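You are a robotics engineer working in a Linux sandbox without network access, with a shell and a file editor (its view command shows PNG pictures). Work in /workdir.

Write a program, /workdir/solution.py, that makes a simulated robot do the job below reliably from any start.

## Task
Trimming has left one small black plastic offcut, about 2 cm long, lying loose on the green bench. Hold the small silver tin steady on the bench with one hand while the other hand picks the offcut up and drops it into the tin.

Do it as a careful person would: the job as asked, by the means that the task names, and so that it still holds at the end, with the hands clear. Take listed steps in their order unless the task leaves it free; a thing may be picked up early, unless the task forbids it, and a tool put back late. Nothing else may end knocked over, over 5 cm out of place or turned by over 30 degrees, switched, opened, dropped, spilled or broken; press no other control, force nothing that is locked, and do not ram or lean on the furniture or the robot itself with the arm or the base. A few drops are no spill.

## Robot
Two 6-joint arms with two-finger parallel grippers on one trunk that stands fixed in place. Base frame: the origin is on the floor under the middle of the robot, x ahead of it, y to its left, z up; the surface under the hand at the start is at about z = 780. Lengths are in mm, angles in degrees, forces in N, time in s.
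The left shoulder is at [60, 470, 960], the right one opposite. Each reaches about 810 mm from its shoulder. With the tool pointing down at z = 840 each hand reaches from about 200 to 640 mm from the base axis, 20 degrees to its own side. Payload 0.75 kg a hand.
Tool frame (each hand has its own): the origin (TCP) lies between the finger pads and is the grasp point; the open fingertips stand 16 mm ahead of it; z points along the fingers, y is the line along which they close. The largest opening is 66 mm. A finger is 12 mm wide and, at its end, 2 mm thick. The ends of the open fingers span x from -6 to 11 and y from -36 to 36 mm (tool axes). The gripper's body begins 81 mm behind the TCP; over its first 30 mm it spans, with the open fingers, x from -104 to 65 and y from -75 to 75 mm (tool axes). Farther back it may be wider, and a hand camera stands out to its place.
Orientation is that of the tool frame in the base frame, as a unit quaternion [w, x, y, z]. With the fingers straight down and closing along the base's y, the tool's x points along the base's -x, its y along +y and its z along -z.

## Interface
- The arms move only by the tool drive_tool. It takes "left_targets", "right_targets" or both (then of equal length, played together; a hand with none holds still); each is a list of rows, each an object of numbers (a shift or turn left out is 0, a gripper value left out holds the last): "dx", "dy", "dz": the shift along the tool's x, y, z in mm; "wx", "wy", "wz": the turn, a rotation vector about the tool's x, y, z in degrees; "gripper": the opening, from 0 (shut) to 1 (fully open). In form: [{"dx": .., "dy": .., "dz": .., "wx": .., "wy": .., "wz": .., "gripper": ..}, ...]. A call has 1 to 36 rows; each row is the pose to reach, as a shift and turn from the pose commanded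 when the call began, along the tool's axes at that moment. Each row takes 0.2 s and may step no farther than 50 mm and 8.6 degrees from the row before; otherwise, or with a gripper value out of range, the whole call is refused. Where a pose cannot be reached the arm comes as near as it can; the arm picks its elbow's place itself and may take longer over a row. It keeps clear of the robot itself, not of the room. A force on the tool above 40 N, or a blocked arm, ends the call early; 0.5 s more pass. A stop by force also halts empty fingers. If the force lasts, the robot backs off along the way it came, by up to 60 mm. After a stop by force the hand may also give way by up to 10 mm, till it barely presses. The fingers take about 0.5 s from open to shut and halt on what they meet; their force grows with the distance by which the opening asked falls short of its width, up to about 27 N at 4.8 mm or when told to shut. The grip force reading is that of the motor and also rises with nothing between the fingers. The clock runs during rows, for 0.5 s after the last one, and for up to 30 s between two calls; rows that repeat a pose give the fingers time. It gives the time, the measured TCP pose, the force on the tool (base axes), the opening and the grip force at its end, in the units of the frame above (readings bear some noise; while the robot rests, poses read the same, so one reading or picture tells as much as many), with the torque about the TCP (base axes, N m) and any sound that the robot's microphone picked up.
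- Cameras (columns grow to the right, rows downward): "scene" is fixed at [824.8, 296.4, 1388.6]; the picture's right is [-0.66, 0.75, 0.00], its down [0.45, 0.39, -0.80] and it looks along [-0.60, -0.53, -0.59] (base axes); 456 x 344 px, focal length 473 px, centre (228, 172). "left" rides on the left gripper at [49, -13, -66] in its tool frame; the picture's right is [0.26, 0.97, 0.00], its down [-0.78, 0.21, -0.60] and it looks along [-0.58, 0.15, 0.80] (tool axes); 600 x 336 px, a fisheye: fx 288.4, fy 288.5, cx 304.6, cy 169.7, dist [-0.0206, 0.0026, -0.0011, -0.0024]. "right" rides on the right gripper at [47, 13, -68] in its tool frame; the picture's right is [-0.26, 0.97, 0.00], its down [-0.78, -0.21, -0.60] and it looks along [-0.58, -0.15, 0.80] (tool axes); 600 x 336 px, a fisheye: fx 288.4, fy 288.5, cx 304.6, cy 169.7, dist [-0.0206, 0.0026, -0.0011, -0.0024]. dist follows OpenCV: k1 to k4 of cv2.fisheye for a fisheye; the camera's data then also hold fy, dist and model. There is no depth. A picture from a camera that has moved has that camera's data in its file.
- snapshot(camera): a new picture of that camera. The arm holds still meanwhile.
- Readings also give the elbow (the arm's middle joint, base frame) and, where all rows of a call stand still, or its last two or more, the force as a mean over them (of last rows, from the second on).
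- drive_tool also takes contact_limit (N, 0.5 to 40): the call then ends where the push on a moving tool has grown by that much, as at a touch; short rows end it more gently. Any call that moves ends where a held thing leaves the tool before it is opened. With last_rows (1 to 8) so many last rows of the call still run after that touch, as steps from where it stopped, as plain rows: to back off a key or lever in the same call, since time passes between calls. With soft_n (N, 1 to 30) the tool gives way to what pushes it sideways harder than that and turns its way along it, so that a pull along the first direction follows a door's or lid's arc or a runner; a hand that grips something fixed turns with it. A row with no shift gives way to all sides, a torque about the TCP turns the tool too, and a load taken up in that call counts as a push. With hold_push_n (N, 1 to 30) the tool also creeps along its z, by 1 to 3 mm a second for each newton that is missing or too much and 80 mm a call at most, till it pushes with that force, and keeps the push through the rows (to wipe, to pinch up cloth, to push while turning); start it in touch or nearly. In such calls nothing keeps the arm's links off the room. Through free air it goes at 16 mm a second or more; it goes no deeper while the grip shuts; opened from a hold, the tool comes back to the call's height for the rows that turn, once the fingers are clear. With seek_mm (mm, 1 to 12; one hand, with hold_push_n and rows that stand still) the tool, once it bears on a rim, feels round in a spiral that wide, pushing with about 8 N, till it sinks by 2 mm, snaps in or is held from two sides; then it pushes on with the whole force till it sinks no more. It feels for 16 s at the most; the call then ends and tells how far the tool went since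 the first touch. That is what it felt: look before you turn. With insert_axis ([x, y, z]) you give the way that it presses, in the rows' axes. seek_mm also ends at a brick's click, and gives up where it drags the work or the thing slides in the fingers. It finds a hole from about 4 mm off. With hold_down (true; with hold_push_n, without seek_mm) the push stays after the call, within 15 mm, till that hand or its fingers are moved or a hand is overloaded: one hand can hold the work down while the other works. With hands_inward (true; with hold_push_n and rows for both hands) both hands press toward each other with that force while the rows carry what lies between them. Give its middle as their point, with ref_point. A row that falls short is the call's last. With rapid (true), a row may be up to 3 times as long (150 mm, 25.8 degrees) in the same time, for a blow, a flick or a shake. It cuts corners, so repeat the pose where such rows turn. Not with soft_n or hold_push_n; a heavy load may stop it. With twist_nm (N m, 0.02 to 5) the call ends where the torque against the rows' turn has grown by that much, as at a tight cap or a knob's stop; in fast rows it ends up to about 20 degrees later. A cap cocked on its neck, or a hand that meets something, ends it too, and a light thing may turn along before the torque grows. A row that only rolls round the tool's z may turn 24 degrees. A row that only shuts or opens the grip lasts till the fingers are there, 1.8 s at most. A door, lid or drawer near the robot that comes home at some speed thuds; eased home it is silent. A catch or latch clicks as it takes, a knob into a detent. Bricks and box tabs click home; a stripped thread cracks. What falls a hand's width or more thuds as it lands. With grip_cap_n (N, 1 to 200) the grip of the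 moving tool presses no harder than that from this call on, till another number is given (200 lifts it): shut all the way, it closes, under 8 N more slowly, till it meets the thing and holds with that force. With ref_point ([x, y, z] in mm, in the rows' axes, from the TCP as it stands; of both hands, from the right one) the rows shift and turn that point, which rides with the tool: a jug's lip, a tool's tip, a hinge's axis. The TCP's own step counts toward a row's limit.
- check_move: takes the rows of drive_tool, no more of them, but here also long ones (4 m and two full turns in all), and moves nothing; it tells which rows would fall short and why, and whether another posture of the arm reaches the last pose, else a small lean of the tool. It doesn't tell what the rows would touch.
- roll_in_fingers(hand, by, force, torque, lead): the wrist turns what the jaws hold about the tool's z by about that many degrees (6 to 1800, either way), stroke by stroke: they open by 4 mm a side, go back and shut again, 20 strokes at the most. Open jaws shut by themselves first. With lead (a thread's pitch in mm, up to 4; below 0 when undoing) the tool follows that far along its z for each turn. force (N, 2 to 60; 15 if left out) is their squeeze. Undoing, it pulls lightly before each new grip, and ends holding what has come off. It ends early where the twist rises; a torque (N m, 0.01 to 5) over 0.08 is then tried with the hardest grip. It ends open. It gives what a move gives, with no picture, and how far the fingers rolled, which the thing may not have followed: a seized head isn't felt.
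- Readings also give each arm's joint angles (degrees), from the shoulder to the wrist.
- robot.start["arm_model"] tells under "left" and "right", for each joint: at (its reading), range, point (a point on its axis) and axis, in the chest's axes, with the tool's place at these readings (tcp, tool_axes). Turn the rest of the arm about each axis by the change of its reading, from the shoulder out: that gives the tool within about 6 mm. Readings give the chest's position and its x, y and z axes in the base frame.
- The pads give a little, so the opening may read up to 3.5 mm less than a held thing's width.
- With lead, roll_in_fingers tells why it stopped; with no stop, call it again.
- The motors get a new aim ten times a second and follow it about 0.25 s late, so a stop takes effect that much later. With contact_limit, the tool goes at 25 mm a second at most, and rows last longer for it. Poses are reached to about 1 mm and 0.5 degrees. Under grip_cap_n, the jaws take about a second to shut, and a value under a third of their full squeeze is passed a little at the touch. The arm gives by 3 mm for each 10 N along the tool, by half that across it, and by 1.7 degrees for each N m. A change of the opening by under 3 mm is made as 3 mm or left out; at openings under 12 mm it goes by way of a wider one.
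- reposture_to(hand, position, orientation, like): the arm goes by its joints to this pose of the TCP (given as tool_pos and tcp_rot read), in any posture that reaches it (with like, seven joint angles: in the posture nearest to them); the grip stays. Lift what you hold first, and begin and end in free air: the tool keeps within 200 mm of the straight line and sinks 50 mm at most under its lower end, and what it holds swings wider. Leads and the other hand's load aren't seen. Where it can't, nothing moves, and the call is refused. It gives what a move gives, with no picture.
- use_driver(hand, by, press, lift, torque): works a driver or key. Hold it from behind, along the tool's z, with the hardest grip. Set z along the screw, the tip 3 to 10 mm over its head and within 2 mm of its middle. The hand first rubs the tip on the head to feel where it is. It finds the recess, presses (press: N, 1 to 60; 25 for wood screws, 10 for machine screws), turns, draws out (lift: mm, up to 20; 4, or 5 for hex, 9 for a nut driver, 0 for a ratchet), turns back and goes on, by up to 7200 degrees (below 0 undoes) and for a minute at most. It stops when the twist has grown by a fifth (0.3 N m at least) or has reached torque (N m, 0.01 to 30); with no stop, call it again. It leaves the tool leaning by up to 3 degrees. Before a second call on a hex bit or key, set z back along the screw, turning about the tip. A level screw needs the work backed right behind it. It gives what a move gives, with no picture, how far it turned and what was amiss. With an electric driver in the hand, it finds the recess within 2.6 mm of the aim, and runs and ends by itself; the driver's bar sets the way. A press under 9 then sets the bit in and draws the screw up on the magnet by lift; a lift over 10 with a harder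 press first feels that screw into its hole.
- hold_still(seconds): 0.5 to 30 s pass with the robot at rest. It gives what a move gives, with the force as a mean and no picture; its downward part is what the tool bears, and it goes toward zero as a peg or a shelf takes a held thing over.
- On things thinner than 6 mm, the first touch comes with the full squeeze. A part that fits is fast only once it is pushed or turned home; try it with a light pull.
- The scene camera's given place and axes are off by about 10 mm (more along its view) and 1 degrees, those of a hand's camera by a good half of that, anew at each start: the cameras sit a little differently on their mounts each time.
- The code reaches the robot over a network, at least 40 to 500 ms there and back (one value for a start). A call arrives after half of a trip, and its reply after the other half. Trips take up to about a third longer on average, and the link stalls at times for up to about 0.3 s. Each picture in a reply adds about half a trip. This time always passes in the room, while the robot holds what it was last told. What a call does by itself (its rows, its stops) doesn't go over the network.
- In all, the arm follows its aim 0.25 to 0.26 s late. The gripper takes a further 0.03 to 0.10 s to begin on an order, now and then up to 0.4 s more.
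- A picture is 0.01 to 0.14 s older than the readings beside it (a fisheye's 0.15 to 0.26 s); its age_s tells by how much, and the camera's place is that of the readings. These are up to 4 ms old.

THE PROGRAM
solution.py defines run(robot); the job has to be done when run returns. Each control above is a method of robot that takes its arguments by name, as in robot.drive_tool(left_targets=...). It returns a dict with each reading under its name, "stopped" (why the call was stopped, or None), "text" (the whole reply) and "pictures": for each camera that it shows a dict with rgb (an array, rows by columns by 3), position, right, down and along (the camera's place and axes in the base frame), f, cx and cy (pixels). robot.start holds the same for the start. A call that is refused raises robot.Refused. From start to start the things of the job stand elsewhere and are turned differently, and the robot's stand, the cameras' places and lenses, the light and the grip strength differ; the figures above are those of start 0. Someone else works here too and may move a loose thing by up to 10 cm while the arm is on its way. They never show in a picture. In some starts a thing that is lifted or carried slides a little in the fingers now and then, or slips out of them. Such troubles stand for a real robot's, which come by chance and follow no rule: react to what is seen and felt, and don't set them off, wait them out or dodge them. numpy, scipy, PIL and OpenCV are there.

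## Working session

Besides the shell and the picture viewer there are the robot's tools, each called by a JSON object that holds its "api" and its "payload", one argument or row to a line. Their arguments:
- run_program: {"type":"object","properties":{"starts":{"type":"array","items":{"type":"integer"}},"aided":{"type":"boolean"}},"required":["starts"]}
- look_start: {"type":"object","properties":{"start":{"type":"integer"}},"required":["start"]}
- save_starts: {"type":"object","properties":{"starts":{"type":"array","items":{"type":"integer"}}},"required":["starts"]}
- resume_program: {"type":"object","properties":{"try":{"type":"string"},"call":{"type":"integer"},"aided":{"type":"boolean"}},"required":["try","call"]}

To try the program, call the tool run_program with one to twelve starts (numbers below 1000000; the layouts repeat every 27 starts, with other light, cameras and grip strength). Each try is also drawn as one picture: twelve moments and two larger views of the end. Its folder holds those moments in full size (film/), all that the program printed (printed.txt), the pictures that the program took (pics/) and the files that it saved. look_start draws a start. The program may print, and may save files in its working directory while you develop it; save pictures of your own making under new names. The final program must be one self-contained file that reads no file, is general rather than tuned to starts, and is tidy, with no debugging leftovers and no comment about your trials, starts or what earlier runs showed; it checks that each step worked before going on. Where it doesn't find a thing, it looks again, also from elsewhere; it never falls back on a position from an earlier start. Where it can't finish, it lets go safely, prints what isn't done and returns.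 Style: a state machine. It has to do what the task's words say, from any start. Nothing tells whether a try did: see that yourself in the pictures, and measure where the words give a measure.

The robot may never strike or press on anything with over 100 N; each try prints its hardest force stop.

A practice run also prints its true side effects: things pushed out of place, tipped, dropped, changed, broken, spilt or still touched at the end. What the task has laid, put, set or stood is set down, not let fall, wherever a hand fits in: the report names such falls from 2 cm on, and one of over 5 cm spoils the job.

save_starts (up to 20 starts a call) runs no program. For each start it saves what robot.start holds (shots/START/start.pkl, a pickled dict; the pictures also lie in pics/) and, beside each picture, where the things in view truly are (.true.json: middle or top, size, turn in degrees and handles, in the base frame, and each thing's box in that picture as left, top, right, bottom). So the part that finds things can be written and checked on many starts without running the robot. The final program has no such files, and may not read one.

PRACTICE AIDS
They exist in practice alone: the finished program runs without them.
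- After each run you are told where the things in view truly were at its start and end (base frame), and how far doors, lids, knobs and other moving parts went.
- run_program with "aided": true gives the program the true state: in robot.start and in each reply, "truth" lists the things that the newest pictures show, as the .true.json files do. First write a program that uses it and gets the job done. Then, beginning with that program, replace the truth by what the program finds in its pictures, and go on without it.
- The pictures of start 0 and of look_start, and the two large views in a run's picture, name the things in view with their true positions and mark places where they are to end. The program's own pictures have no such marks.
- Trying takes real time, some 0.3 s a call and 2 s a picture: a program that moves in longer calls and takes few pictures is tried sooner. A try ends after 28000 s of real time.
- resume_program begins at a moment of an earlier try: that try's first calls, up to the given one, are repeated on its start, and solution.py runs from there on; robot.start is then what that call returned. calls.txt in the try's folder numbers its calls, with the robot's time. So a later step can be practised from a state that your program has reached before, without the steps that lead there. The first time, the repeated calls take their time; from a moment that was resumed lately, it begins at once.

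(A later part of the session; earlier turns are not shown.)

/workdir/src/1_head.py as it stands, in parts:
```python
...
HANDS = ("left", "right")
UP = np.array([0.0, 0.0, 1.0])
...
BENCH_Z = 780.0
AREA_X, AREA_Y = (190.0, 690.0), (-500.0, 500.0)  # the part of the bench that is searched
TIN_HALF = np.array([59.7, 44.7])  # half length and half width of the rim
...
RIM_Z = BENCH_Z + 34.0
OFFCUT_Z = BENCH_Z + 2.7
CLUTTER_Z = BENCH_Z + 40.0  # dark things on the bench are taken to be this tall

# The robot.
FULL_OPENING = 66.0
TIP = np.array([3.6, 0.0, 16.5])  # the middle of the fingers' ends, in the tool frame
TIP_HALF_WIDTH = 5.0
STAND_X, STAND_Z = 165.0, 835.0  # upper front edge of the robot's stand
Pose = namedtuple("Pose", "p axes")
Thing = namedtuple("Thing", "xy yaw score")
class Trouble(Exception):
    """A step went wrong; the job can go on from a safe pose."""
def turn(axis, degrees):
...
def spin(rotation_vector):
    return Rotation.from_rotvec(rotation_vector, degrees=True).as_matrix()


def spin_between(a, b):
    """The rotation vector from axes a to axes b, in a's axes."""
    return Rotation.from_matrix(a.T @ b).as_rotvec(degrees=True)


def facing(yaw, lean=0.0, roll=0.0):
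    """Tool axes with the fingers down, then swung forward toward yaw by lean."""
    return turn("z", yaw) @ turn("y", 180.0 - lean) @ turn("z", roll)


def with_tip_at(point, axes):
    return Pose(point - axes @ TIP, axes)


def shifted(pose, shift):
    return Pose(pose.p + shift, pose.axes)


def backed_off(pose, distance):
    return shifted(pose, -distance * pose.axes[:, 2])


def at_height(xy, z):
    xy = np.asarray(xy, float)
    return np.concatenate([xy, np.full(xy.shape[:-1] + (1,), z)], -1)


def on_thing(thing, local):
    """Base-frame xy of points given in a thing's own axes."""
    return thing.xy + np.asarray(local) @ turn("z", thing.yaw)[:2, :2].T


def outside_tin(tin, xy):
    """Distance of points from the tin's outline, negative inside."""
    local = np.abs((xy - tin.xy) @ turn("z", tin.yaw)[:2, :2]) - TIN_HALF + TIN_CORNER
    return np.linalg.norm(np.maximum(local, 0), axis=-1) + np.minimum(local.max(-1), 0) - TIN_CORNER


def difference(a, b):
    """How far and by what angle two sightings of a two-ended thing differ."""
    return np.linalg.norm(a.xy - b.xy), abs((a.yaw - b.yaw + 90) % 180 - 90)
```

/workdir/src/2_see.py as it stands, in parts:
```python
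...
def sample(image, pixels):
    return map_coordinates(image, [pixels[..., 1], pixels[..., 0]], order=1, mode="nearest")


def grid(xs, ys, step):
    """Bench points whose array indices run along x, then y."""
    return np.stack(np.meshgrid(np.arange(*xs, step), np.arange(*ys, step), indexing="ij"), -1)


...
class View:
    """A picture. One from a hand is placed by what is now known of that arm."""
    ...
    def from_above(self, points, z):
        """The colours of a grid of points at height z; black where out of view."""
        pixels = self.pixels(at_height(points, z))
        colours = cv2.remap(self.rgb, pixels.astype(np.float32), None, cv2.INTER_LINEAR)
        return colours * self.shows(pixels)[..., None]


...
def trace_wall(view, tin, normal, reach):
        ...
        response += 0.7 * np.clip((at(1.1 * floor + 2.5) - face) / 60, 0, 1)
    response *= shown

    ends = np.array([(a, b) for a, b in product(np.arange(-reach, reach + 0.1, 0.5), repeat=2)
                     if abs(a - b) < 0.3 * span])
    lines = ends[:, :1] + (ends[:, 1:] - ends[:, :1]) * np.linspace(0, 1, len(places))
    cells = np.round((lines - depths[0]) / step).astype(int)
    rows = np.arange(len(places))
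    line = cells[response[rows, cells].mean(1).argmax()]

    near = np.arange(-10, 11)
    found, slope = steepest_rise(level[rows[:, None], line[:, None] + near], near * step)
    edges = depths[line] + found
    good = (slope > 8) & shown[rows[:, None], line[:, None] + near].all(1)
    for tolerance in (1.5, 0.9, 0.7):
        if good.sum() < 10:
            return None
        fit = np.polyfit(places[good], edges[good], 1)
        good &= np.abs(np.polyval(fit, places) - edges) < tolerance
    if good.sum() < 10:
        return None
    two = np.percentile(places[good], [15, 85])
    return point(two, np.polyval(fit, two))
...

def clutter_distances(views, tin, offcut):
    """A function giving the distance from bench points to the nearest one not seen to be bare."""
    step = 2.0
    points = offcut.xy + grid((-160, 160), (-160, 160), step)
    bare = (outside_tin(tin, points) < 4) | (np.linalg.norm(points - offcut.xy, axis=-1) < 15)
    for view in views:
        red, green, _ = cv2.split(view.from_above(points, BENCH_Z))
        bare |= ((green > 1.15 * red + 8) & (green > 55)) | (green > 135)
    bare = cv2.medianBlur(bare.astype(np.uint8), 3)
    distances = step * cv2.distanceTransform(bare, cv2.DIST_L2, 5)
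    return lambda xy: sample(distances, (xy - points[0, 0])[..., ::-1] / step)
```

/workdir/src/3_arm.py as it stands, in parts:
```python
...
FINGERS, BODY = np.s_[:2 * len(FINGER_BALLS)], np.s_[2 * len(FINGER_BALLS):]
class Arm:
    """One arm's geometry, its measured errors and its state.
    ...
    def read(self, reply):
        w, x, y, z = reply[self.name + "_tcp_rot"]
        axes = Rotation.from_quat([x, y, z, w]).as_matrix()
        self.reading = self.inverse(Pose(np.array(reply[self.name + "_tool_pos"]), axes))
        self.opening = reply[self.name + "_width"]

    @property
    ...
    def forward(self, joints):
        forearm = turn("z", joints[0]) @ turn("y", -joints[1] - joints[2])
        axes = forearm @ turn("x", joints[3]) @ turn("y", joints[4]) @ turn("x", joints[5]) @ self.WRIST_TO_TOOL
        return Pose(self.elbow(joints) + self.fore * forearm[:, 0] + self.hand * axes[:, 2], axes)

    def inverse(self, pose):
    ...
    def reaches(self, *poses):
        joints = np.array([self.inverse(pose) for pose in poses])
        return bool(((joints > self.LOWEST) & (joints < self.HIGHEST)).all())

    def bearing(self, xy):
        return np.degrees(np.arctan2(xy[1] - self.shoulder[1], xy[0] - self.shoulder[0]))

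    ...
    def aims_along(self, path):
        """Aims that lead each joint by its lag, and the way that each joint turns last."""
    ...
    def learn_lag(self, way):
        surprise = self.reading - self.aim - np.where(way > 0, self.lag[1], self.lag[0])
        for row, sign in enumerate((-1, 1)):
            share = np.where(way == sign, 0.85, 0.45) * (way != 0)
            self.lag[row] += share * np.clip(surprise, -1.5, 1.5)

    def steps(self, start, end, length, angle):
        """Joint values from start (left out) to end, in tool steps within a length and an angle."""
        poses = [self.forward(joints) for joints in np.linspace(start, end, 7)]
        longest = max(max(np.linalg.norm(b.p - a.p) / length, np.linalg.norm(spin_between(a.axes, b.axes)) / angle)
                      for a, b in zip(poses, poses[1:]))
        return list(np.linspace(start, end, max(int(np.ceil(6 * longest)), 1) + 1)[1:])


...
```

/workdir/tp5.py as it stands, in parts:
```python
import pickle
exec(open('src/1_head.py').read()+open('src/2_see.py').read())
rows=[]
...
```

```bash
cd /workdir && python - <<'EOF'
s=open('src/2_see.py').read()
old=s[s.index("def clutter_distances"):]
new='''def clutter_distances(views, tin, offcut):
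    """A function giving the distance from bench points to the nearest one not seen to be bare."""
    step = 2.0
    points = grid((AREA_X[0] - 60, AREA_X[1] + 100), AREA_Y, step)
    bare = (outside_tin(tin, points) < 4) | (np.linalg.norm(points - offcut.xy, axis=-1) < 15)
    for view in views:
        red, green, _ = cv2.split(view.from_above(points, BENCH_Z))
        bare |= ((green > 1.15 * red + 8) & (green > 55)) | (green > 135)
    bare = cv2.medianBlur(bare.astype(np.uint8), 3)
    distances = step * cv2.distanceTransform(bare, cv2.DIST_L2, 5)
    return lambda xy: sample(distances, (xy - points[0, 0])[..., ::-1] / step)


'''
s=s.replace(old,new)
s=s.replace('''    line = cells[response[rows, cells].mean(1).argmax()]
''','''    line = cells[response[rows, cells].mean(1).argmax()]
''').replace('''    good = (slope > 8) & shown[rows[:, None], line[:, None] + near].all(1)
''','''    good = (slope > 8) & (response[rows, line] > 0.4) & shown[rows[:, None], line[:, None] + near].all(1)
''')
open('src/2_see.py','w').write(s)
s=open('src/1_head.py').read()
s=s.replace('''def difference(a, b):
    """How far and by what angle two sightings of a two-ended thing differ."""
    return np.linalg.norm(a.xy - b.xy), abs((a.yaw - b.yaw + 90) % 180 - 90)
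''','''def aligned(thing, earlier):
    """A two-ended thing with the yaw that is nearest to its earlier one."""
    return thing._replace(yaw=earlier.yaw + (thing.yaw - earlier.yaw + 90) % 180 - 90)


def agree(a, b, distance, angle=90.0):
    return np.linalg.norm(a.xy - b.xy) < distance and abs(aligned(a, b).yaw - b.yaw) <= angle
''')
s=s.replace('''CLUTTER_Z = BENCH_Z + 40.0  # dark things on the bench are taken to be this tall
''','''CLUTTER_Z = BENCH_Z + 40.0  # dark things on the bench are taken to be this tall
TALL_X = 700.0  # tall things stand beyond this
''')
open('src/1_head.py','w').write(s)
s=open('src/3_arm.py').read()
s=s.replace('''        self.opening = reply[self.name + "_width"]
''','''        self.opening, self.squeeze = reply[self.name + "_width"], reply[self.name + "_finger_force"]
''')
open('src/3_arm.py','w').write(s)
EOF
python tp7.py
cat > src/4_rig.py <<'EOF'
# ---------------------------------------------------------------- moving

def room_gaps(balls):
    """How far balls stay from the things on the bench, the robot's stand and the tall things."""
    x, _, z, radius = balls.T
    stand = np.hypot(np.maximum(x - STAND_X, 0), np.maximum(z - STAND_Z, 0))
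    return (np.array([z - CLUTTER_Z, stand, TALL_X - x]) - radius).min(1)


def ball_gaps(a, b):
    return cdist(a[:, :3], b[:, :3]) - a[:, 3:] - b[:, 3]


class Rig:
    """Moves the arms and takes the pictures."""

    ROWS_PER_CALL = 20
    WANTED_GAPS = np.array([10.0, 15.0, 0.0, 40.0])  # the room's three, and to the other arm

    def __init__(self, robot):
        self.robot = robot
        self.arms = [Arm(name, robot.start) for name in HANDS]

    def other(self, arm):
        return self.arms[1 - self.arms.index(arm)]

    def snap(self, arm=None):
        camera = arm.name if arm else "scene"
        return View(self.robot.snapshot(camera=camera)["pictures"][camera], arm)

    def drive(self, arm, aims, opening=None, **options):
        for first in range(0, len(aims), self.ROWS_PER_CALL):
            part, start, rows = aims[first:first + self.ROWS_PER_CALL], arm.forward(arm.aim), []
            for pose in map(arm.forward, part):
                change = np.r_[start.axes.T @ (pose.p - start.p), spin_between(start.axes, pose.axes)]
                rows.append(dict(zip(("dx", "dy", "dz", "wx", "wy", "wz"), change.tolist())))
                if opening is not None:
                    rows[-1]["gripper"] = float(opening / FULL_OPENING)
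            reply = self.robot.drive_tool(**{arm.name + "_targets": rows}, **options)
            for each in self.arms:
                each.read(reply)
            arm.aim = arm.reading if reply["stopped"] else part[-1]
            if reply["stopped"]:
                raise Trouble(reply["stopped"])

    def open(self, arm, opening):
        self.drive(arm, [arm.aim] * 3, opening)

    def shut(self, arm, force):
        self.drive(arm, [arm.aim] * 6, 0.0, grip_cap_n=force)

    def follow(self, arm, path, opening=None, learn=True):
        aims, way = arm.aims_along(path)
        self.drive(arm, aims + aims[-1:], opening)
        if learn:
            arm.learn_lag(way)

    def line(self, arm, goal, step=20.0, opening=None, learn=True):
        """Go straight to a pose; returns by how much the fingertips miss it."""
        start = arm.pose
        shift, swing = goal.p - start.p, spin_between(start.axes, goal.axes)
        count = int(max(np.linalg.norm(shift) / step, np.linalg.norm(swing) / 6)) + 1
        self.follow(arm, [arm.inverse(Pose(start.p + share * shift, start.axes @ spin(share * swing)))
                          for share in np.arange(1, count + 1) / count], opening, learn)
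        return tip_of(arm.pose) - tip_of(goal)

    def settle(self, arm, goal, tolerance, step=20.0):
        for _ in range(4):
            miss = np.linalg.norm(self.line(arm, goal, step))
            if miss < tolerance:
                return
        if miss > 3 * tolerance:
            raise Trouble(f"the {arm.name} hand stays {miss:.0f} mm from its place")

    def touch_down(self, arm, goal):
        """Lower the fingertips in small steps till the bench stops them near the goal."""
        for height in np.arange(2.5, -8.0, -2.5):
            miss = self.line(arm, shifted(goal, height * UP), 3.0, learn=False)[2]
            if miss > 1.8 and height + miss < 3.0:
                return
            if miss > 4.0:
                break
        raise Trouble("the fingertips did not meet the bench where they should")

    def gaps(self, arm, pose):
        other = self.other(arm)
        balls = arm.balls(pose, arm.opening)
        return np.r_[room_gaps(balls), ball_gaps(balls, other.balls(other.pose, other.opening)).min()]

    def rise(self, arm):
        """Lift a hand straight out from among the things on the bench."""
        lack = self.WANTED_GAPS[0] - self.gaps(arm, arm.pose)[0]
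        if lack > 4:
            self.line(arm, shifted(arm.pose, (lack + 4) * UP), 12.0)

    def route(self, arm, goal):
        """The joint values along the shortest way to a pose that keeps clear of everything."""
        need = np.min([self.WANTED_GAPS, self.gaps(arm, arm.pose), self.gaps(arm, goal)], 0)
        other = backed_off(self.other(arm).pose, 100.0).p

        def ways_out(pose):
            away = at_height((backed_off(pose, 100.0).p - other)[:2], 0.0)
            away /= np.linalg.norm(away)
            shifts = [30 * UP, 90 * UP, -90 * pose.axes[:, 2], 90 * away + 20 * UP]
            return [[]] + [[via] for via in (shifted(pose, shift) for shift in shifts) if arm.reaches(via)]

        paths = []
        for leave, middle, arrive in product(ways_out(arm.pose), ([], [arm.rest]), ways_out(goal)):
            corners = [arm.joints] + [arm.inverse(pose) for pose in leave + middle + arrive + [goal]]
            paths.append([joints for a, b in zip(corners, corners[1:]) for joints in arm.steps(a, b, 35.0, 6.5)])
        lacks = []
        for path in sorted(paths, key=len):
            lacks.append((max((need - self.gaps(arm, arm.forward(joints))).max() for joints in path), path))
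            if lacks[-1][0] < 3:
                break
        lack, path = min(lacks, key=lambda entry: entry[0])
        if lack > 8:
            raise Trouble(f"the {arm.name} hand has no clear way")
        return path

    def travel(self, arm, goal, opening=None):
        self.rise(arm)
        self.follow(arm, self.route(arm, goal), opening)
        if np.linalg.norm(arm.pose.p - goal.p) > 30:
            raise Trouble(f"the {arm.name} hand fell short")

    def park(self, arm):
        if np.linalg.norm(arm.pose.p - arm.rest.p) > 60:
            self.travel(arm, arm.rest)

    def viewpoint(self, arm, target, distance, lean, roll=0.0):
        """A pose for a picture of a point, as near to the wished lean and roll as the arm allows."""
        ray = np.array([-np.sin(np.radians(22.0)), 0.0, np.cos(np.radians(22.0))])
        wishes = product(np.arange(lean, 61.0, 10.0), (0.0, -30.0, 30.0, -60.0, 60.0), (0.0, 60.0))
        for tilt, swing, farther in sorted(wishes, key=lambda wish: wish[0] + abs(wish[1]) / 2 + wish[2] / 3):
            axes = facing(arm.bearing(target) + swing, tilt, roll)
            pose = Pose(target - axes @ (arm.given_mount.p * [1, 0, 1] + (distance + farther) * ray), axes)
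            if arm.reaches(pose) and (self.gaps(arm, pose) > self.WANTED_GAPS + [25, 10, 0, 10]).all():
                return pose
        return None


EOF
cat > src/5_plan.py <<'EOF'
# ---------------------------------------------------------------- planning

HOLD_OPENING, DROP_OPENING = 30.0, 18.0
HOLD_HOVER, PICK_HOVER, DROP_HOVER_Z = 42.0, 70.0, CLUTTER_Z + 22.0

Option = namedtuple("Option", "grasp cost balls")
Plan = namedtuple("Plan", "cost holder picker hold pick drop")


class Grasp(namedtuple("Grasp", "place z yaw lean opening cost")):
    """Where the fingertips go and how the hand stands, relative to a thing."""

    def pose(self, thing):
        tip = at_height(on_thing(thing, self.place), self.z)
        return with_tip_at(tip, facing(thing.yaw + self.yaw, self.lean))


def holds():
    """Pinches of the tin's walls, with the hand leaning along the wall."""
    for quarter, side, lean in product(range(4), (-1, 1), (-25, -12, 0, 12, 24, 34)):
        along, across = np.roll(TIN_HALF, quarter)
        back, front = along - 26 - 0.25 * max(lean, 0), along - 26 - 0.25 * max(-lean, 0)
        for place in (-back, (front - back) / 2, front):
            local = turn("z", 90 * quarter)[:2, :2] @ [place, side * (across - 1.3)]
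            yield Grasp(local, RIM_Z - 17, 90 * quarter, lean, HOLD_OPENING, 0.25 * abs(lean) + 0.1 * abs(place))


def picks():
    """Grasps of the offcut: best squarely across it, else askew or by its ends."""
    kinds = [(0, 20, 0), (15, 22, 8), (-15, 22, 8), (30, 25, 25), (-30, 25, 25), (90, 34, 40)]
    for end, (skew, opening, cost), lean in product((0, 180), kinds, (-20, -10, 0, 10, 20, 30)):
        z = BENCH_Z + TIP_HALF_WIDTH * np.sin(np.radians(abs(lean)))
        yield Grasp(np.zeros(2), z, end + skew, lean, opening, cost + 0.03 * lean ** 2)


def drops():
    """Places for letting go in the tin: best just over its floor, else at its rim."""
    places = product((-30.0, 0.0, 30.0), (-16.0, 0.0, 16.0))
    for place, yaw, lean in product(places, range(0, 360, 30), (-20, 0, 18, 34)):
        for z, cost in ((BENCH_Z + 16, 0), (RIM_Z, 25)):
            yield Grasp(np.array(place), z, yaw, lean, DROP_OPENING,
                        cost + 0.15 * abs(lean) + 0.15 * np.linalg.norm(place))


def penalty(gap, wanted, least):
    return np.where(gap < least, np.inf, np.maximum(wanted - gap, 0))


def low_gap(balls, height, distances):
    """How far those balls that reach below a height stay from what a distance function marks."""
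    over = np.maximum(balls[:, 2] - height, 0)
    low = over < balls[:, 3]
    return np.min(distances(balls[low, :2]) - np.sqrt(balls[low, 3] ** 2 - over[low] ** 2), initial=100.0)


class Planner:
    """Chooses the hold, the pick and the drop together, so that the hands keep apart."""

    def __init__(self, tin, offcut, clutter):
        self.tin, self.offcut, self.clutter = tin, offcut, clutter

    def option(self, arm, grasp, poses, tin_cost):
        if not arm.reaches(*poses):
            return None
        balls = np.vstack([arm.balls(pose, grasp.opening) for pose in poses])
        _, stand, tall = room_gaps(balls)
        cost = (grasp.cost + arm.strain(poses[0]) + tin_cost(balls) + penalty(stand, 20, 5) + penalty(tall, 0, -70)
                + 2 * penalty(low_gap(balls, CLUTTER_Z, self.clutter), 12, -16))
        return Option(grasp, float(cost), balls) if np.isfinite(cost) else None

    def hold(self, arm, grasp):
        def tin_cost(balls):
            return penalty(low_gap(balls[BODY], RIM_Z + 4, lambda xy: outside_tin(self.tin, xy)), 10, 3)

        pose = grasp.pose(self.tin)
        return self.option(arm, grasp, [pose, shifted(pose, HOLD_HOVER * UP)], tin_cost)

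    def pick(self, arm, grasp):
        def tin_cost(balls):
            return 2 * penalty(low_gap(balls, RIM_Z + 4, lambda xy: outside_tin(self.tin, xy)), 12, -3)

        pose = grasp.pose(self.offcut)
        return self.option(arm, grasp, [backed_off(pose, share * PICK_HOVER) for share in (0, 0.4, 1)], tin_cost)

    def drop(self, arm, grasp):
        def tin_cost(balls):
            return 2 * penalty(low_gap(balls, RIM_Z + 4, lambda xy: -outside_tin(self.tin, xy)), 14, 7)

        pose = grasp.pose(self.tin)
        return self.option(arm, grasp, [pose, shifted(pose, (DROP_HOVER_Z - grasp.z) * UP)], tin_cost)

    def plan(self, holder, picker, hold=None, pick=None):
        """The cheapest plan for these roles, keeping a hold or a pick that is already made."""
        def options(rate, arm, grasps):
            return [option for option in (rate(arm, grasp) for grasp in grasps) if option]

        def costs(held, others):
            gaps = ball_gaps(held.balls, np.vstack([option.balls for option in others])).min(0)
            return [option.cost for option in others] + 1.5 * penalty(gaps.reshape(len(others), -1).min(1), 45, 12)

        if hold:
            holding = [Option(hold, 0.0, holder.balls(holder.pose, holder.opening))]
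        else:
            holding = [option._replace(balls=holder.balls(option.grasp.pose(self.tin), 0.0))
                       for option in options(self.hold, holder, holds())]
        picking = [Option(pick, 0.0, picker.balls(picker.rest, 0.0))] if pick else options(self.pick, picker, picks())
        dropping = options(self.drop, picker, drops())
        if not (holding and picking and dropping):
            return None
        rolls = np.array([picker.inverse(option.grasp.pose(self.tin))[5] for option in dropping])
        plans = []
        for held in holding:
            pick_costs = costs(held, picking)
            pick = picking[pick_costs.argmin()].grasp
            drop_costs = costs(held, dropping) + 0.05 * np.abs(rolls - picker.inverse(pick.pose(self.offcut))[5])
            plans.append(Plan(held.cost + pick_costs.min() + drop_costs.min(), holder, picker,
                              held.grasp, pick, dropping[drop_costs.argmin()].grasp))
        best = min(plans, key=lambda plan: plan.cost)
        return best if np.isfinite(best.cost) else None


EOF
python - <<'EOF'
s=open('/workdir/src/3_arm.py').read()
s=s.replace('''    def bearing(self, xy):''','''    def strain(self, pose):
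        """A cost for poses near the joints' limits or with the forearm rolled far."""
        joints = self.inverse(pose)
        slack = np.minimum(joints - self.LOWEST, self.HIGHEST - joints)
        return np.maximum(12 - slack, 0).sum() + 0.08 * abs(joints[3]) + 0.03 * abs(joints[5])

    def bearing(self, xy):''')
open('/workdir/src/3_arm.py','w').write(s)
s=open('/workdir/src/1_head.py').read()
s=s.replace('''def shifted(pose''','''def tip_of(pose):
    return pose.p + pose.axes @ TIP


def shifted(pose''')
open('/workdir/src/1_head.py','w').write(s)
EOF
cat > tplan.py <<'EOF'
import pickle,time,sys,json,glob
exec(''.join(open(f'src/{f}.py').read() for f in ('1_head','2_see','3_arm','4_rig','5_plan')))
np.set_printoptions(precision=0,suppress=True,linewidth=200)
def truth(s):
    T={}
    for f in glob.glob(f'shots/{s}/pics/*.true.json'):
        d=json.load(open(f)); d=d['things'] if isinstance(d,dict) and 'things' in d else d
        for t in d: T[t['name']]=t
    return T
def boxdist(T):
    def f(xy):
        d=np.full(len(xy),100.)
        for n in ('plastic frame','sprue nippers'):
            if n in T:
                t=T[n]; l=np.abs((xy-t['centre'][:2])@turn('z',t['yaw'])[:2,:2])-np.array(t['size'][:2])/2
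                d=np.minimum(d,np.linalg.norm(np.maximum(l,0),axis=1))
        return d
    return f
if __name__=='__main__':
  for s in range(27):
    st=pickle.load(open(f'shots/{s}/start.pkl','rb')); T=truth(s)
    if 'plastic offcut' not in T: T['plastic offcut']=dict(centre=[500,-250],yaw=0)
    tin=Thing(np.array(T['offcut tin']['centre'][:2]),T['offcut tin']['yaw']+90,1); off=Thing(np.array(T['plastic offcut']['centre'][:2],float),T['plastic offcut']['yaw'],1)
    arms=[Arm(h,st) for h in HANDS]; P=Planner(tin,off,boxdist(T))
    for h,p in (arms,arms[::-1]):
        t0=time.time(); pl=P.plan(h,p)
        if pl is None: print(s,h.name,None,'%.1f'%(time.time()-t0)); continue
        hb=h.balls(pl.hold.pose(tin),0)
        print(s,h.name,'cost %.0f'%pl.cost,'hold',pl.hold.place,pl.hold.yaw,pl.hold.lean,h.inverse(pl.hold.pose(tin)),'pick',pl.pick.yaw,pl.pick.lean,'gap %.0f'%ball_gaps(hb,P.pick(p,pl.pick).balls).min(),'drop',pl.drop.place,pl.drop.z,pl.drop.lean,'gap %.0f'%ball_gaps(hb,P.drop(p,pl.drop).balls).min(),p.inverse(pl.drop.pose(tin)),'%.1f'%(time.time()-t0))
EOF
python tplan.py
```

```text
73 0 0.5
0 left cost 79 hold [ 27. -43.] 0 -25 [-61.  36. -66.  26.  46. 115.] pick 180 -10 gap 100 drop [-30.  16.] 814.0 34 gap 42 [ 35.  35. -63.  39.  58. -93.] 0.6
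0 right None 0.2
1 left cost 60 hold [27. 43.] 0 -25 [-37.  52. -97. -30.  55. -58.] pick 180 0 gap 100 drop [-30. -16.] 814.0 34 gap 42 [ 59.  36. -66.  35.  39. -64.] 0.4
1 right None 0.8
2 left cost 66 hold [-27. -43.] 180 -25 [-46.  36. -66. -23.  74. -52.] pick 0 0 gap 177 drop [30. 16.] 814.0 34 gap 42 [ 71.  51. -93. -42.  22.  62.] 0.8
2 right None 0.4
3 left cost 88 hold [ 27. -43.] 0 -25 [ -40.   52.  -96.  -31.   29. -118.] pick 180 10 gap 108 drop [-30.  16.] 814.0 34 gap 42 [ 52.  36. -65.  38.  45. -75.] 0.4
3 right None 0.3
4 left None 0.2
4 right None 0.3
5 left cost 57 hold [27. 43.] 0 -25 [-32.  39. -72. -28.  62. -71.] pick 0 0 gap 65 drop [-30. -16.] 814.0 34 gap 42 [ 55.  33. -60.  -1.  30.   1.] 0.3
5 right None 0.4
6 left cost 76 hold [-27. -43.] 180 -25 [ -49.   19.  -31.  -22.   63. -122.] pick 0 0 gap 92 drop [30. 16.] 814.0 34 gap 42 [ 30.  46. -83.  45.  38. -83.] 0.4
6 right None 0.2
7 left cost 65 hold [-27. -43.] 180 -25 [-55.  41. -76. -30.  47. -99.] pick 180 0 gap 219 drop [30. 16.] 814.0 34 gap 42 [  46.   56. -103.   55.   30.  -93.] 0.9
7 right None 0.3
8 left cost 65 hold [-27.  43.] 180 -25 [ -46.   37.  -67.  -27.   46. -114.] pick 180 0 gap 242 drop [ 30. -16.] 814.0 34 gap 42 [ 67.  51. -93. -48.  31.  81.] 0.7
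8 right None 0.3
9 left cost 63 hold [-27.  43.] 180 -25 [ -42.   43.  -80.  -31.   44. -101.] pick 180 0 gap 68 drop [ 30. -16.] 814.0 34 gap 42 [ 71.  42. -76. -42.  41.  80.] 0.6
9 right None 0.6
10 left cost 71 hold [27. 43.] 0 -25 [ -58.   27.  -48.  -22.   53. -122.] pick 180 0 gap 47 drop [-30. -16.] 814.0 34 gap 42 [  30.   44.  -80.   35.   69. -124.] 0.5
10 right None 0.2
11 left cost 62 hold [-27.  43.] 180 -25 [-41.  43. -79. -31.  54. -81.] pick 180 0 gap 230 drop [ 30. -16.] 814.0 34 gap 42 [ 76.  39. -70. -39.  41.  73.] 0.5
11 right None 0.3
12 left cost 72 hold [-58.  12.] 90 -25 [-45.  23. -40. -25.  79. -73.] pick 0 0 gap 108 drop [ 30. -16.] 814.0 34 gap 37 [ 38.  45. -81.  44.  43. -88.] 0.5
12 right None 0.2
13 left cost 74 hold [-27. -43.] 180 -25 [ -57.   54. -101.  -32.   25. -121.] pick 180 0 gap 53 drop [30. 16.] 814.0 34 gap 42 [ 52.  48. -87.  44.  29. -72.] 0.9
13 right cost 172 hold [-58. -12.] 270 -25 [ 76.  22. -39. -26.  69. -96.] pick 180 10 gap 18 drop [30. 16.] 814.0 -20 gap 16 [-54.  19. -27. -16.  94. -54.] 0.9
14 left cost 66 hold [58. 12.] 90 -25 [ -35.   30.  -53.  -26.   55. -110.] pick 180 0 gap 126 drop [-30. -16.] 814.0 34 gap 37 [ 55.  37. -67.   4.  26.  -6.] 0.3
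14 right None 0.3
15 left cost 65 hold [ 27. -43.] 0 -25 [-69.  32. -57.  28.  63.  86.] pick 0 0 gap 56 drop [-30.  16.] 814.0 34 gap 42 [  38.   30.  -53.   36.   73. -107.] 0.6
15 right None 0.2
16 left cost 67 hold [58. 12.] 90 -25 [ -32.   30.  -53.  -27.   58. -104.] pick 180 0 gap 313 drop [-30. -16.] 814.0 34 gap 37 [ 57.  33. -59.  -3.  30.   5.] 0.3
16 right None 0.3
17 left cost 67 hold [-58.  12.] 90 -25 [ -35.   58. -107.  -32.   51.  -55.] pick 0 0 gap 61 drop [ 30. -16.] 814.0 34 gap 37 [ 64.  33. -60.  10.  30. -16.] 0.3
17 right cost 135 hold [-58. -10.] 90 34 [ 78.  16. -30. -25.  51.  47.] pick 0 -10 gap 28 drop [30. 16.] 814.0 -20 gap 23 [-45.  39. -66.  -9.  81. -25.] 0.5
18 left cost 61 hold [-27. -43.] 180 -25 [-40.  45. -84. -27.  63. -56.] pick 180 0 gap 181 drop [30. 16.] 814.0 34 gap 42 [ 59.  42. -76.  35.  31. -59.] 0.4
18 right None 0.3
19 left cost 65 hold [-58. -12.] 270 -25 [-37.  27. -47. -27.  69. -87.] pick 0 0 gap 220 drop [30. 16.] 814.0 34 gap 36 [ 61.  37. -66.  -1.  27.   2.] 0.3
19 right None 0.3
20 left None 0.1
20 right None 0.3
21 left cost 66 hold [27. 43.] 0 -25 [ -53.   39.  -71.  -25.   42. -121.] pick 180 0 gap 73 drop [-30. -16.] 814.0 34 gap 42 [ 39.  49. -89.  47.  33. -82.] 0.6
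21 right None 0.2
22 left cost 66 hold [-58.  12.] 90 -25 [-35.  45. -82. -24.  67. -49.] pick 0 0 gap 107 drop [ 30. -16.] 814.0 34 gap 37 [ 62.  37. -66.  -6.  27.   9.] 0.3
22 right None 0.4
23 left cost 89 hold [-58.  12.] 90 -25 [-45.  42. -78. -29.  61. -68.] pick 180 10 gap 51 drop [ 30. -16.] 814.0 34 gap 37 [ 48.  45. -81.  44.  38. -81.] 0.5
23 right cost 121 hold [-58. -12.] 270 -25 [  71.   37.  -68.  -21.   40. -133.] pick 15 30 gap 53 drop [30. 16.] 814.0 34 gap 36 [-44.  25. -43. -34.  80. 107.] 0.6
24 left cost 64 hold [-27.  43.] 180 -25 [ -44.   54. -100.  -33.   27. -117.] pick 180 0 gap 162 drop [ 30. -16.] 814.0 34 gap 42 [ 56.  42. -76.  40.  37. -73.] 0.5
24 right None 0.3
25 left cost 63 hold [ 27. -43.] 0 -25 [-58.  50. -93.  24.  27. 136.] pick 0 0 gap 84 drop [-30.  16.] 814.0 34 gap 42 [ 47.  45. -82.  41.  33. -71.] 0.6
25 right None 0.3
26 left cost 60 hold [-27. -43.] 180 -25 [-34.  24. -42. -25.  77. -75.] pick 0 0 gap 161 drop [30. 16.] 814.0 34 gap 42 [ 49.  36. -65.  -2.  27.   2.] 0.2
26 right None 0.2
```

```bash
cd /workdir && python - <<'EOF'
s=open('/workdir/src/5_plan.py').read()
s=s.replace("(-25, -12, 0, 12, 24, 34)):","(-30, -20, -10, 0, 12, 24, 34, 42)):")
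old=s[s.index("    places = product((-30.0"):s.index("def penalty")]
new='''    places = product((-32.0, -16.0, 0.0, 16.0, 32.0), (-17.0, 0.0, 17.0))
    for place, yaw, lean in product(places, range(0, 360, 30), (-20, 0, 20, 34, 46, 56)):
        for z, cost in ((BENCH_Z + 18, 0), (RIM_Z - 4, 15), (RIM_Z + 7, 30)):
            yield Grasp(np.array(place), z, yaw, lean, DROP_OPENING,
                        cost + 0.005 * lean ** 2 + 0.15 * np.linalg.norm(place))


'''
s=s.replace(old,new)
s=s.replace("penalty(gaps.reshape(len(others), -1).min(1), 45, 12)","penalty(gaps.reshape(len(others), -1).min(1), 36, 12)")
old=s[s.index("    def drop(self, arm, grasp):"):s.index("    def plan(self")]
new='''    def drop(self, arm, grasp):
        def tin_cost(balls):
            walls = low_gap(balls, RIM_Z + 2, lambda xy: np.abs(outside_tin(self.tin, xy)))
            return 2 * penalty(walls, 12, 6)

        pose = grasp.pose(self.tin)
        return self.option(arm, grasp, [pose, shifted(pose, (DROP_HOVER_Z - grasp.z) * UP)], tin_cost)

'''
s=s.replace(old,new)
open('/workdir/src/5_plan.py','w').write(s)
EOF
python tplan.py
```

```text
0 left cost 62 hold [ 58. -11.] 270 -30 [ -49.   37.  -69.  -35.   44. -105.] pick 180 -10 gap 94 drop [-16.  17.] 810.0 34 gap 36 [ 40.  45. -82.  42.  31. -70.] 1.9
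0 right None 0.6
1 left cost 48 hold [26. 43.] 0 -30 [-35.  51. -96. -35.  58. -53.] pick 180 0 gap 107 drop [-16. -17.] 810.0 34 gap 36 [ 59.  34. -61.  34.  41. -63.] 1.2
1 right cost 111 hold [ 5. 43.] 0 42 [ 77.  26. -53. -44.  36.  67.] pick 0 10 gap 12 drop [ 32. -17.] 810.0 46 gap 33 [-32.  38. -76. -45.  75. 130.] 2.2
2 left cost 49 hold [-26. -43.] 180 -30 [-45.  34. -64. -26.  78. -50.] pick 0 0 gap 181 drop [0. 0.] 798.0 46 gap 29 [ 78.  38. -78. -64.  46. 109.] 2.6
2 right None 1.0
3 left cost 73 hold [ 58. -11.] 270 -30 [-37.  36. -67. -23.  80. -42.] pick 180 10 gap 74 drop [-32.  17.] 810.0 34 gap 39 [ 52.  36. -66.  39.  44. -75.] 1.3
3 right None 1.0
4 left None 0.4
4 right cost 180 hold [-58.   8.] 270 42 [ 63.  16. -32. -32.  40.  49.] pick 90 30 gap 25 drop [ 32. -17.] 810.0 -20 gap 37 [ -27.   56.  -99.  -27.   40. -100.] 1.1
5 left cost 44 hold [29. 43.] 0 -20 [-34.  40. -72. -23.  61. -76.] pick 0 0 gap 57 drop [-32. -17.] 810.0 34 gap 37 [ 55.  33. -61.  -1.  29.   1.] 0.7
5 right None 1.1
6 left cost 49 hold [-58.  -8.] 90 42 [-61.  24. -48.  46.  47. -79.] pick 0 0 gap 99 drop [32. 17.] 810.0 -20 gap 37 [ 31.  37. -63.  22.  62.  91.] 1.2
6 right None 0.5
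7 left cost 51 hold [-58. -11.] 270 -30 [-67.  45. -85.  38.  32. 111.] pick 180 0 gap 237 drop [16. 17.] 810.0 34 gap 36 [  43.   36.  -66.   33.   76. -123.] 3.2
7 right None 0.8
8 left cost 52 hold [-58.  -8.] 90 42 [ -70.   44.  -88.   62.   43. -111.] pick 180 0 gap 306 drop [32. 17.] 810.0 -20 gap 37 [ 46.  41. -72.  23.  54. 100.] 2.5
8 right None 0.9
9 left cost 47 hold [-58.  11.] 90 -30 [-43.  23. -42. -16.  97. -31.] pick 180 0 gap 42 drop [ 16. -17.] 810.0 34 gap 36 [ 74.  28. -51. -37.  68.  99.] 2.2
9 right None 2.3
10 left cost 50 hold [58.  8.] 270 42 [-71.  28. -57.  50.  47. -87.] pick 180 0 gap 45 drop [-32. -17.] 810.0 -20 gap 37 [ 35.  53. -93.  27.  46.  91.] 1.7
10 right None 0.5
11 left cost 46 hold [-58.  11.] 90 -30 [-46.  25. -46.  -7.  98. -14.] pick 180 0 gap 199 drop [ 16. -17.] 810.0 34 gap 38 [ 78.  25. -43. -36.  69.  92.] 1.6
11 right None 1.0
12 left cost 56 hold [-58.  11.] 90 -30 [-43.  22. -39. -30.  81. -71.] pick 0 0 gap 115 drop [ 32. -17.] 810.0 34 gap 39 [  35.   35.  -63.   38.   67. -107.] 1.7
12 right None 0.6
13 left cost 50 hold [-58.  -8.] 90 42 [ -76.   48.  -97.   61.   48. -121.] pick 180 0 gap 61 drop [32. 17.] 810.0 -20 gap 37 [ 52.  40. -68.  22.  56. 100.] 3.0
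13 right cost 105 hold [-58.  -8.] 90 42 [ 80.  22. -44. -46.  67.  98.] pick 180 10 gap 16 drop [16. 17.] 798.0 -20 gap 18 [-53.  21. -35. -16.  89. -51.] 2.9
14 left cost 45 hold [58. 11.] 90 -30 [ -33.   30.  -57.  -33.   52. -103.] pick 180 0 gap 133 drop [-16. -17.] 810.0 34 gap 36 [ 47.  31. -56.  32.  43. -60.] 0.9
14 right None 0.8
15 left cost 51 hold [ 58. -11.] 270 -30 [ -60.   42.  -79.  -21.   26. -145.] pick 0 0 gap 77 drop [-16.  17.] 810.0 34 gap 36 [ 40.  43. -79.  44.  46. -91.] 2.0
15 right None 0.6
16 left cost 47 hold [58. 11.] 90 -30 [-31.  30. -56. -33.  55. -98.] pick 180 0 gap 321 drop [-16. -17.] 810.0 34 gap 38 [ 56.  32. -57.  -2.  31.   3.] 0.8
16 right None 0.8
17 left cost 45 hold [-58.  11.] 90 -30 [ -33.   56. -107.  -37.   54.  -50.] pick 0 0 gap 68 drop [ 16. -17.] 810.0 34 gap 36 [ 72.  30. -54. -26.  39.  46.] 0.8
17 right cost 86 hold [-58.   5.] 90 42 [ 79.  17. -35. -36.  42.  56.] pick 0 -10 gap 28 drop [32. 17.] 810.0 -20 gap 27 [-41.  43. -74. -17.  72. -47.] 1.6
18 left cost 49 hold [-26. -43.] 180 -30 [-38.  44. -83. -31.  66. -52.] pick 180 0 gap 185 drop [16. 17.] 810.0 34 gap 36 [ 58.  39. -72.  35.  33. -59.] 1.5
18 right None 1.0
19 left cost 43 hold [-58. -11.] 270 -30 [-35.  26. -48. -32.  69. -83.] pick 0 0 gap 228 drop [16. 17.] 810.0 34 gap 36 [ 59.  36. -66.   1.  26.  -1.] 1.0
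19 right None 0.9
20 left cost 96 hold [ 58. -19.] 270 0 [-29.  33. -55.   0.  68. -55.] pick 0 -10 gap 113 drop [-16.  17.] 821.0 56 gap 36 [ 51.  16. -35.  16.  16. -18.] 0.4
20 right None 0.7
21 left cost 50 hold [58.  8.] 270 42 [ -67.   36.  -74.   56.   46. -101.] pick 180 0 gap 63 drop [-32. -17.] 810.0 -20 gap 37 [ 40.  41. -70.  23.  57.  93.] 1.9
21 right None 0.6
22 left cost 46 hold [-58.  11.] 90 -30 [-33.  42. -80. -27.  70. -47.] pick 0 0 gap 113 drop [ 16. -17.] 810.0 34 gap 38 [ 63.  35. -63.  -7.  28.  12.] 0.9
22 right cost 96 hold [-58.  -8.] 90 42 [ 76.  16. -32. -40.  51.  68.] pick 180 20 gap 24 drop [32. 17.] 810.0 -20 gap 37 [-47.  20. -31.  -5.  99. -14.] 1.6
23 left cost 72 hold [-58.  11.] 90 -30 [-43.  41. -77. -34.  63. -63.] pick 180 10 gap 52 drop [ 32. -17.] 810.0 34 gap 39 [  45.   35.  -64.   39.   63. -102.] 1.9
23 right cost 104 hold [-58.  -8.] 90 42 [ 74.  39. -80. -61.  27.  87.] pick 15 30 gap 55 drop [32. 17.] 810.0 34 gap 37 [-44.  24. -42. -34.  80. 107.] 2.3
24 left cost 49 hold [-58.  11.] 90 -30 [-41.  39. -73. -24.  77. -41.] pick 180 0 gap 145 drop [ 32. -17.] 810.0 34 gap 39 [ 56.  42. -77.  41.  36. -74.] 2.0
24 right None 1.0
25 left cost 49 hold [ 58. -11.] 270 -30 [-45.  44. -83. -39.  51. -77.] pick 0 0 gap 87 drop [-16.  17.] 810.0 34 gap 38 [ 49.  45. -83.  42.  31. -70.] 2.1
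25 right None 0.8
26 left cost 47 hold [-29. -43.] 180 -20 [-35.  25. -43. -21.  75. -78.] pick 0 0 gap 154 drop [32. 17.] 810.0 34 gap 37 [ 49.  36. -66.  -1.  26.   2.] 0.7
26 right None 0.6
```

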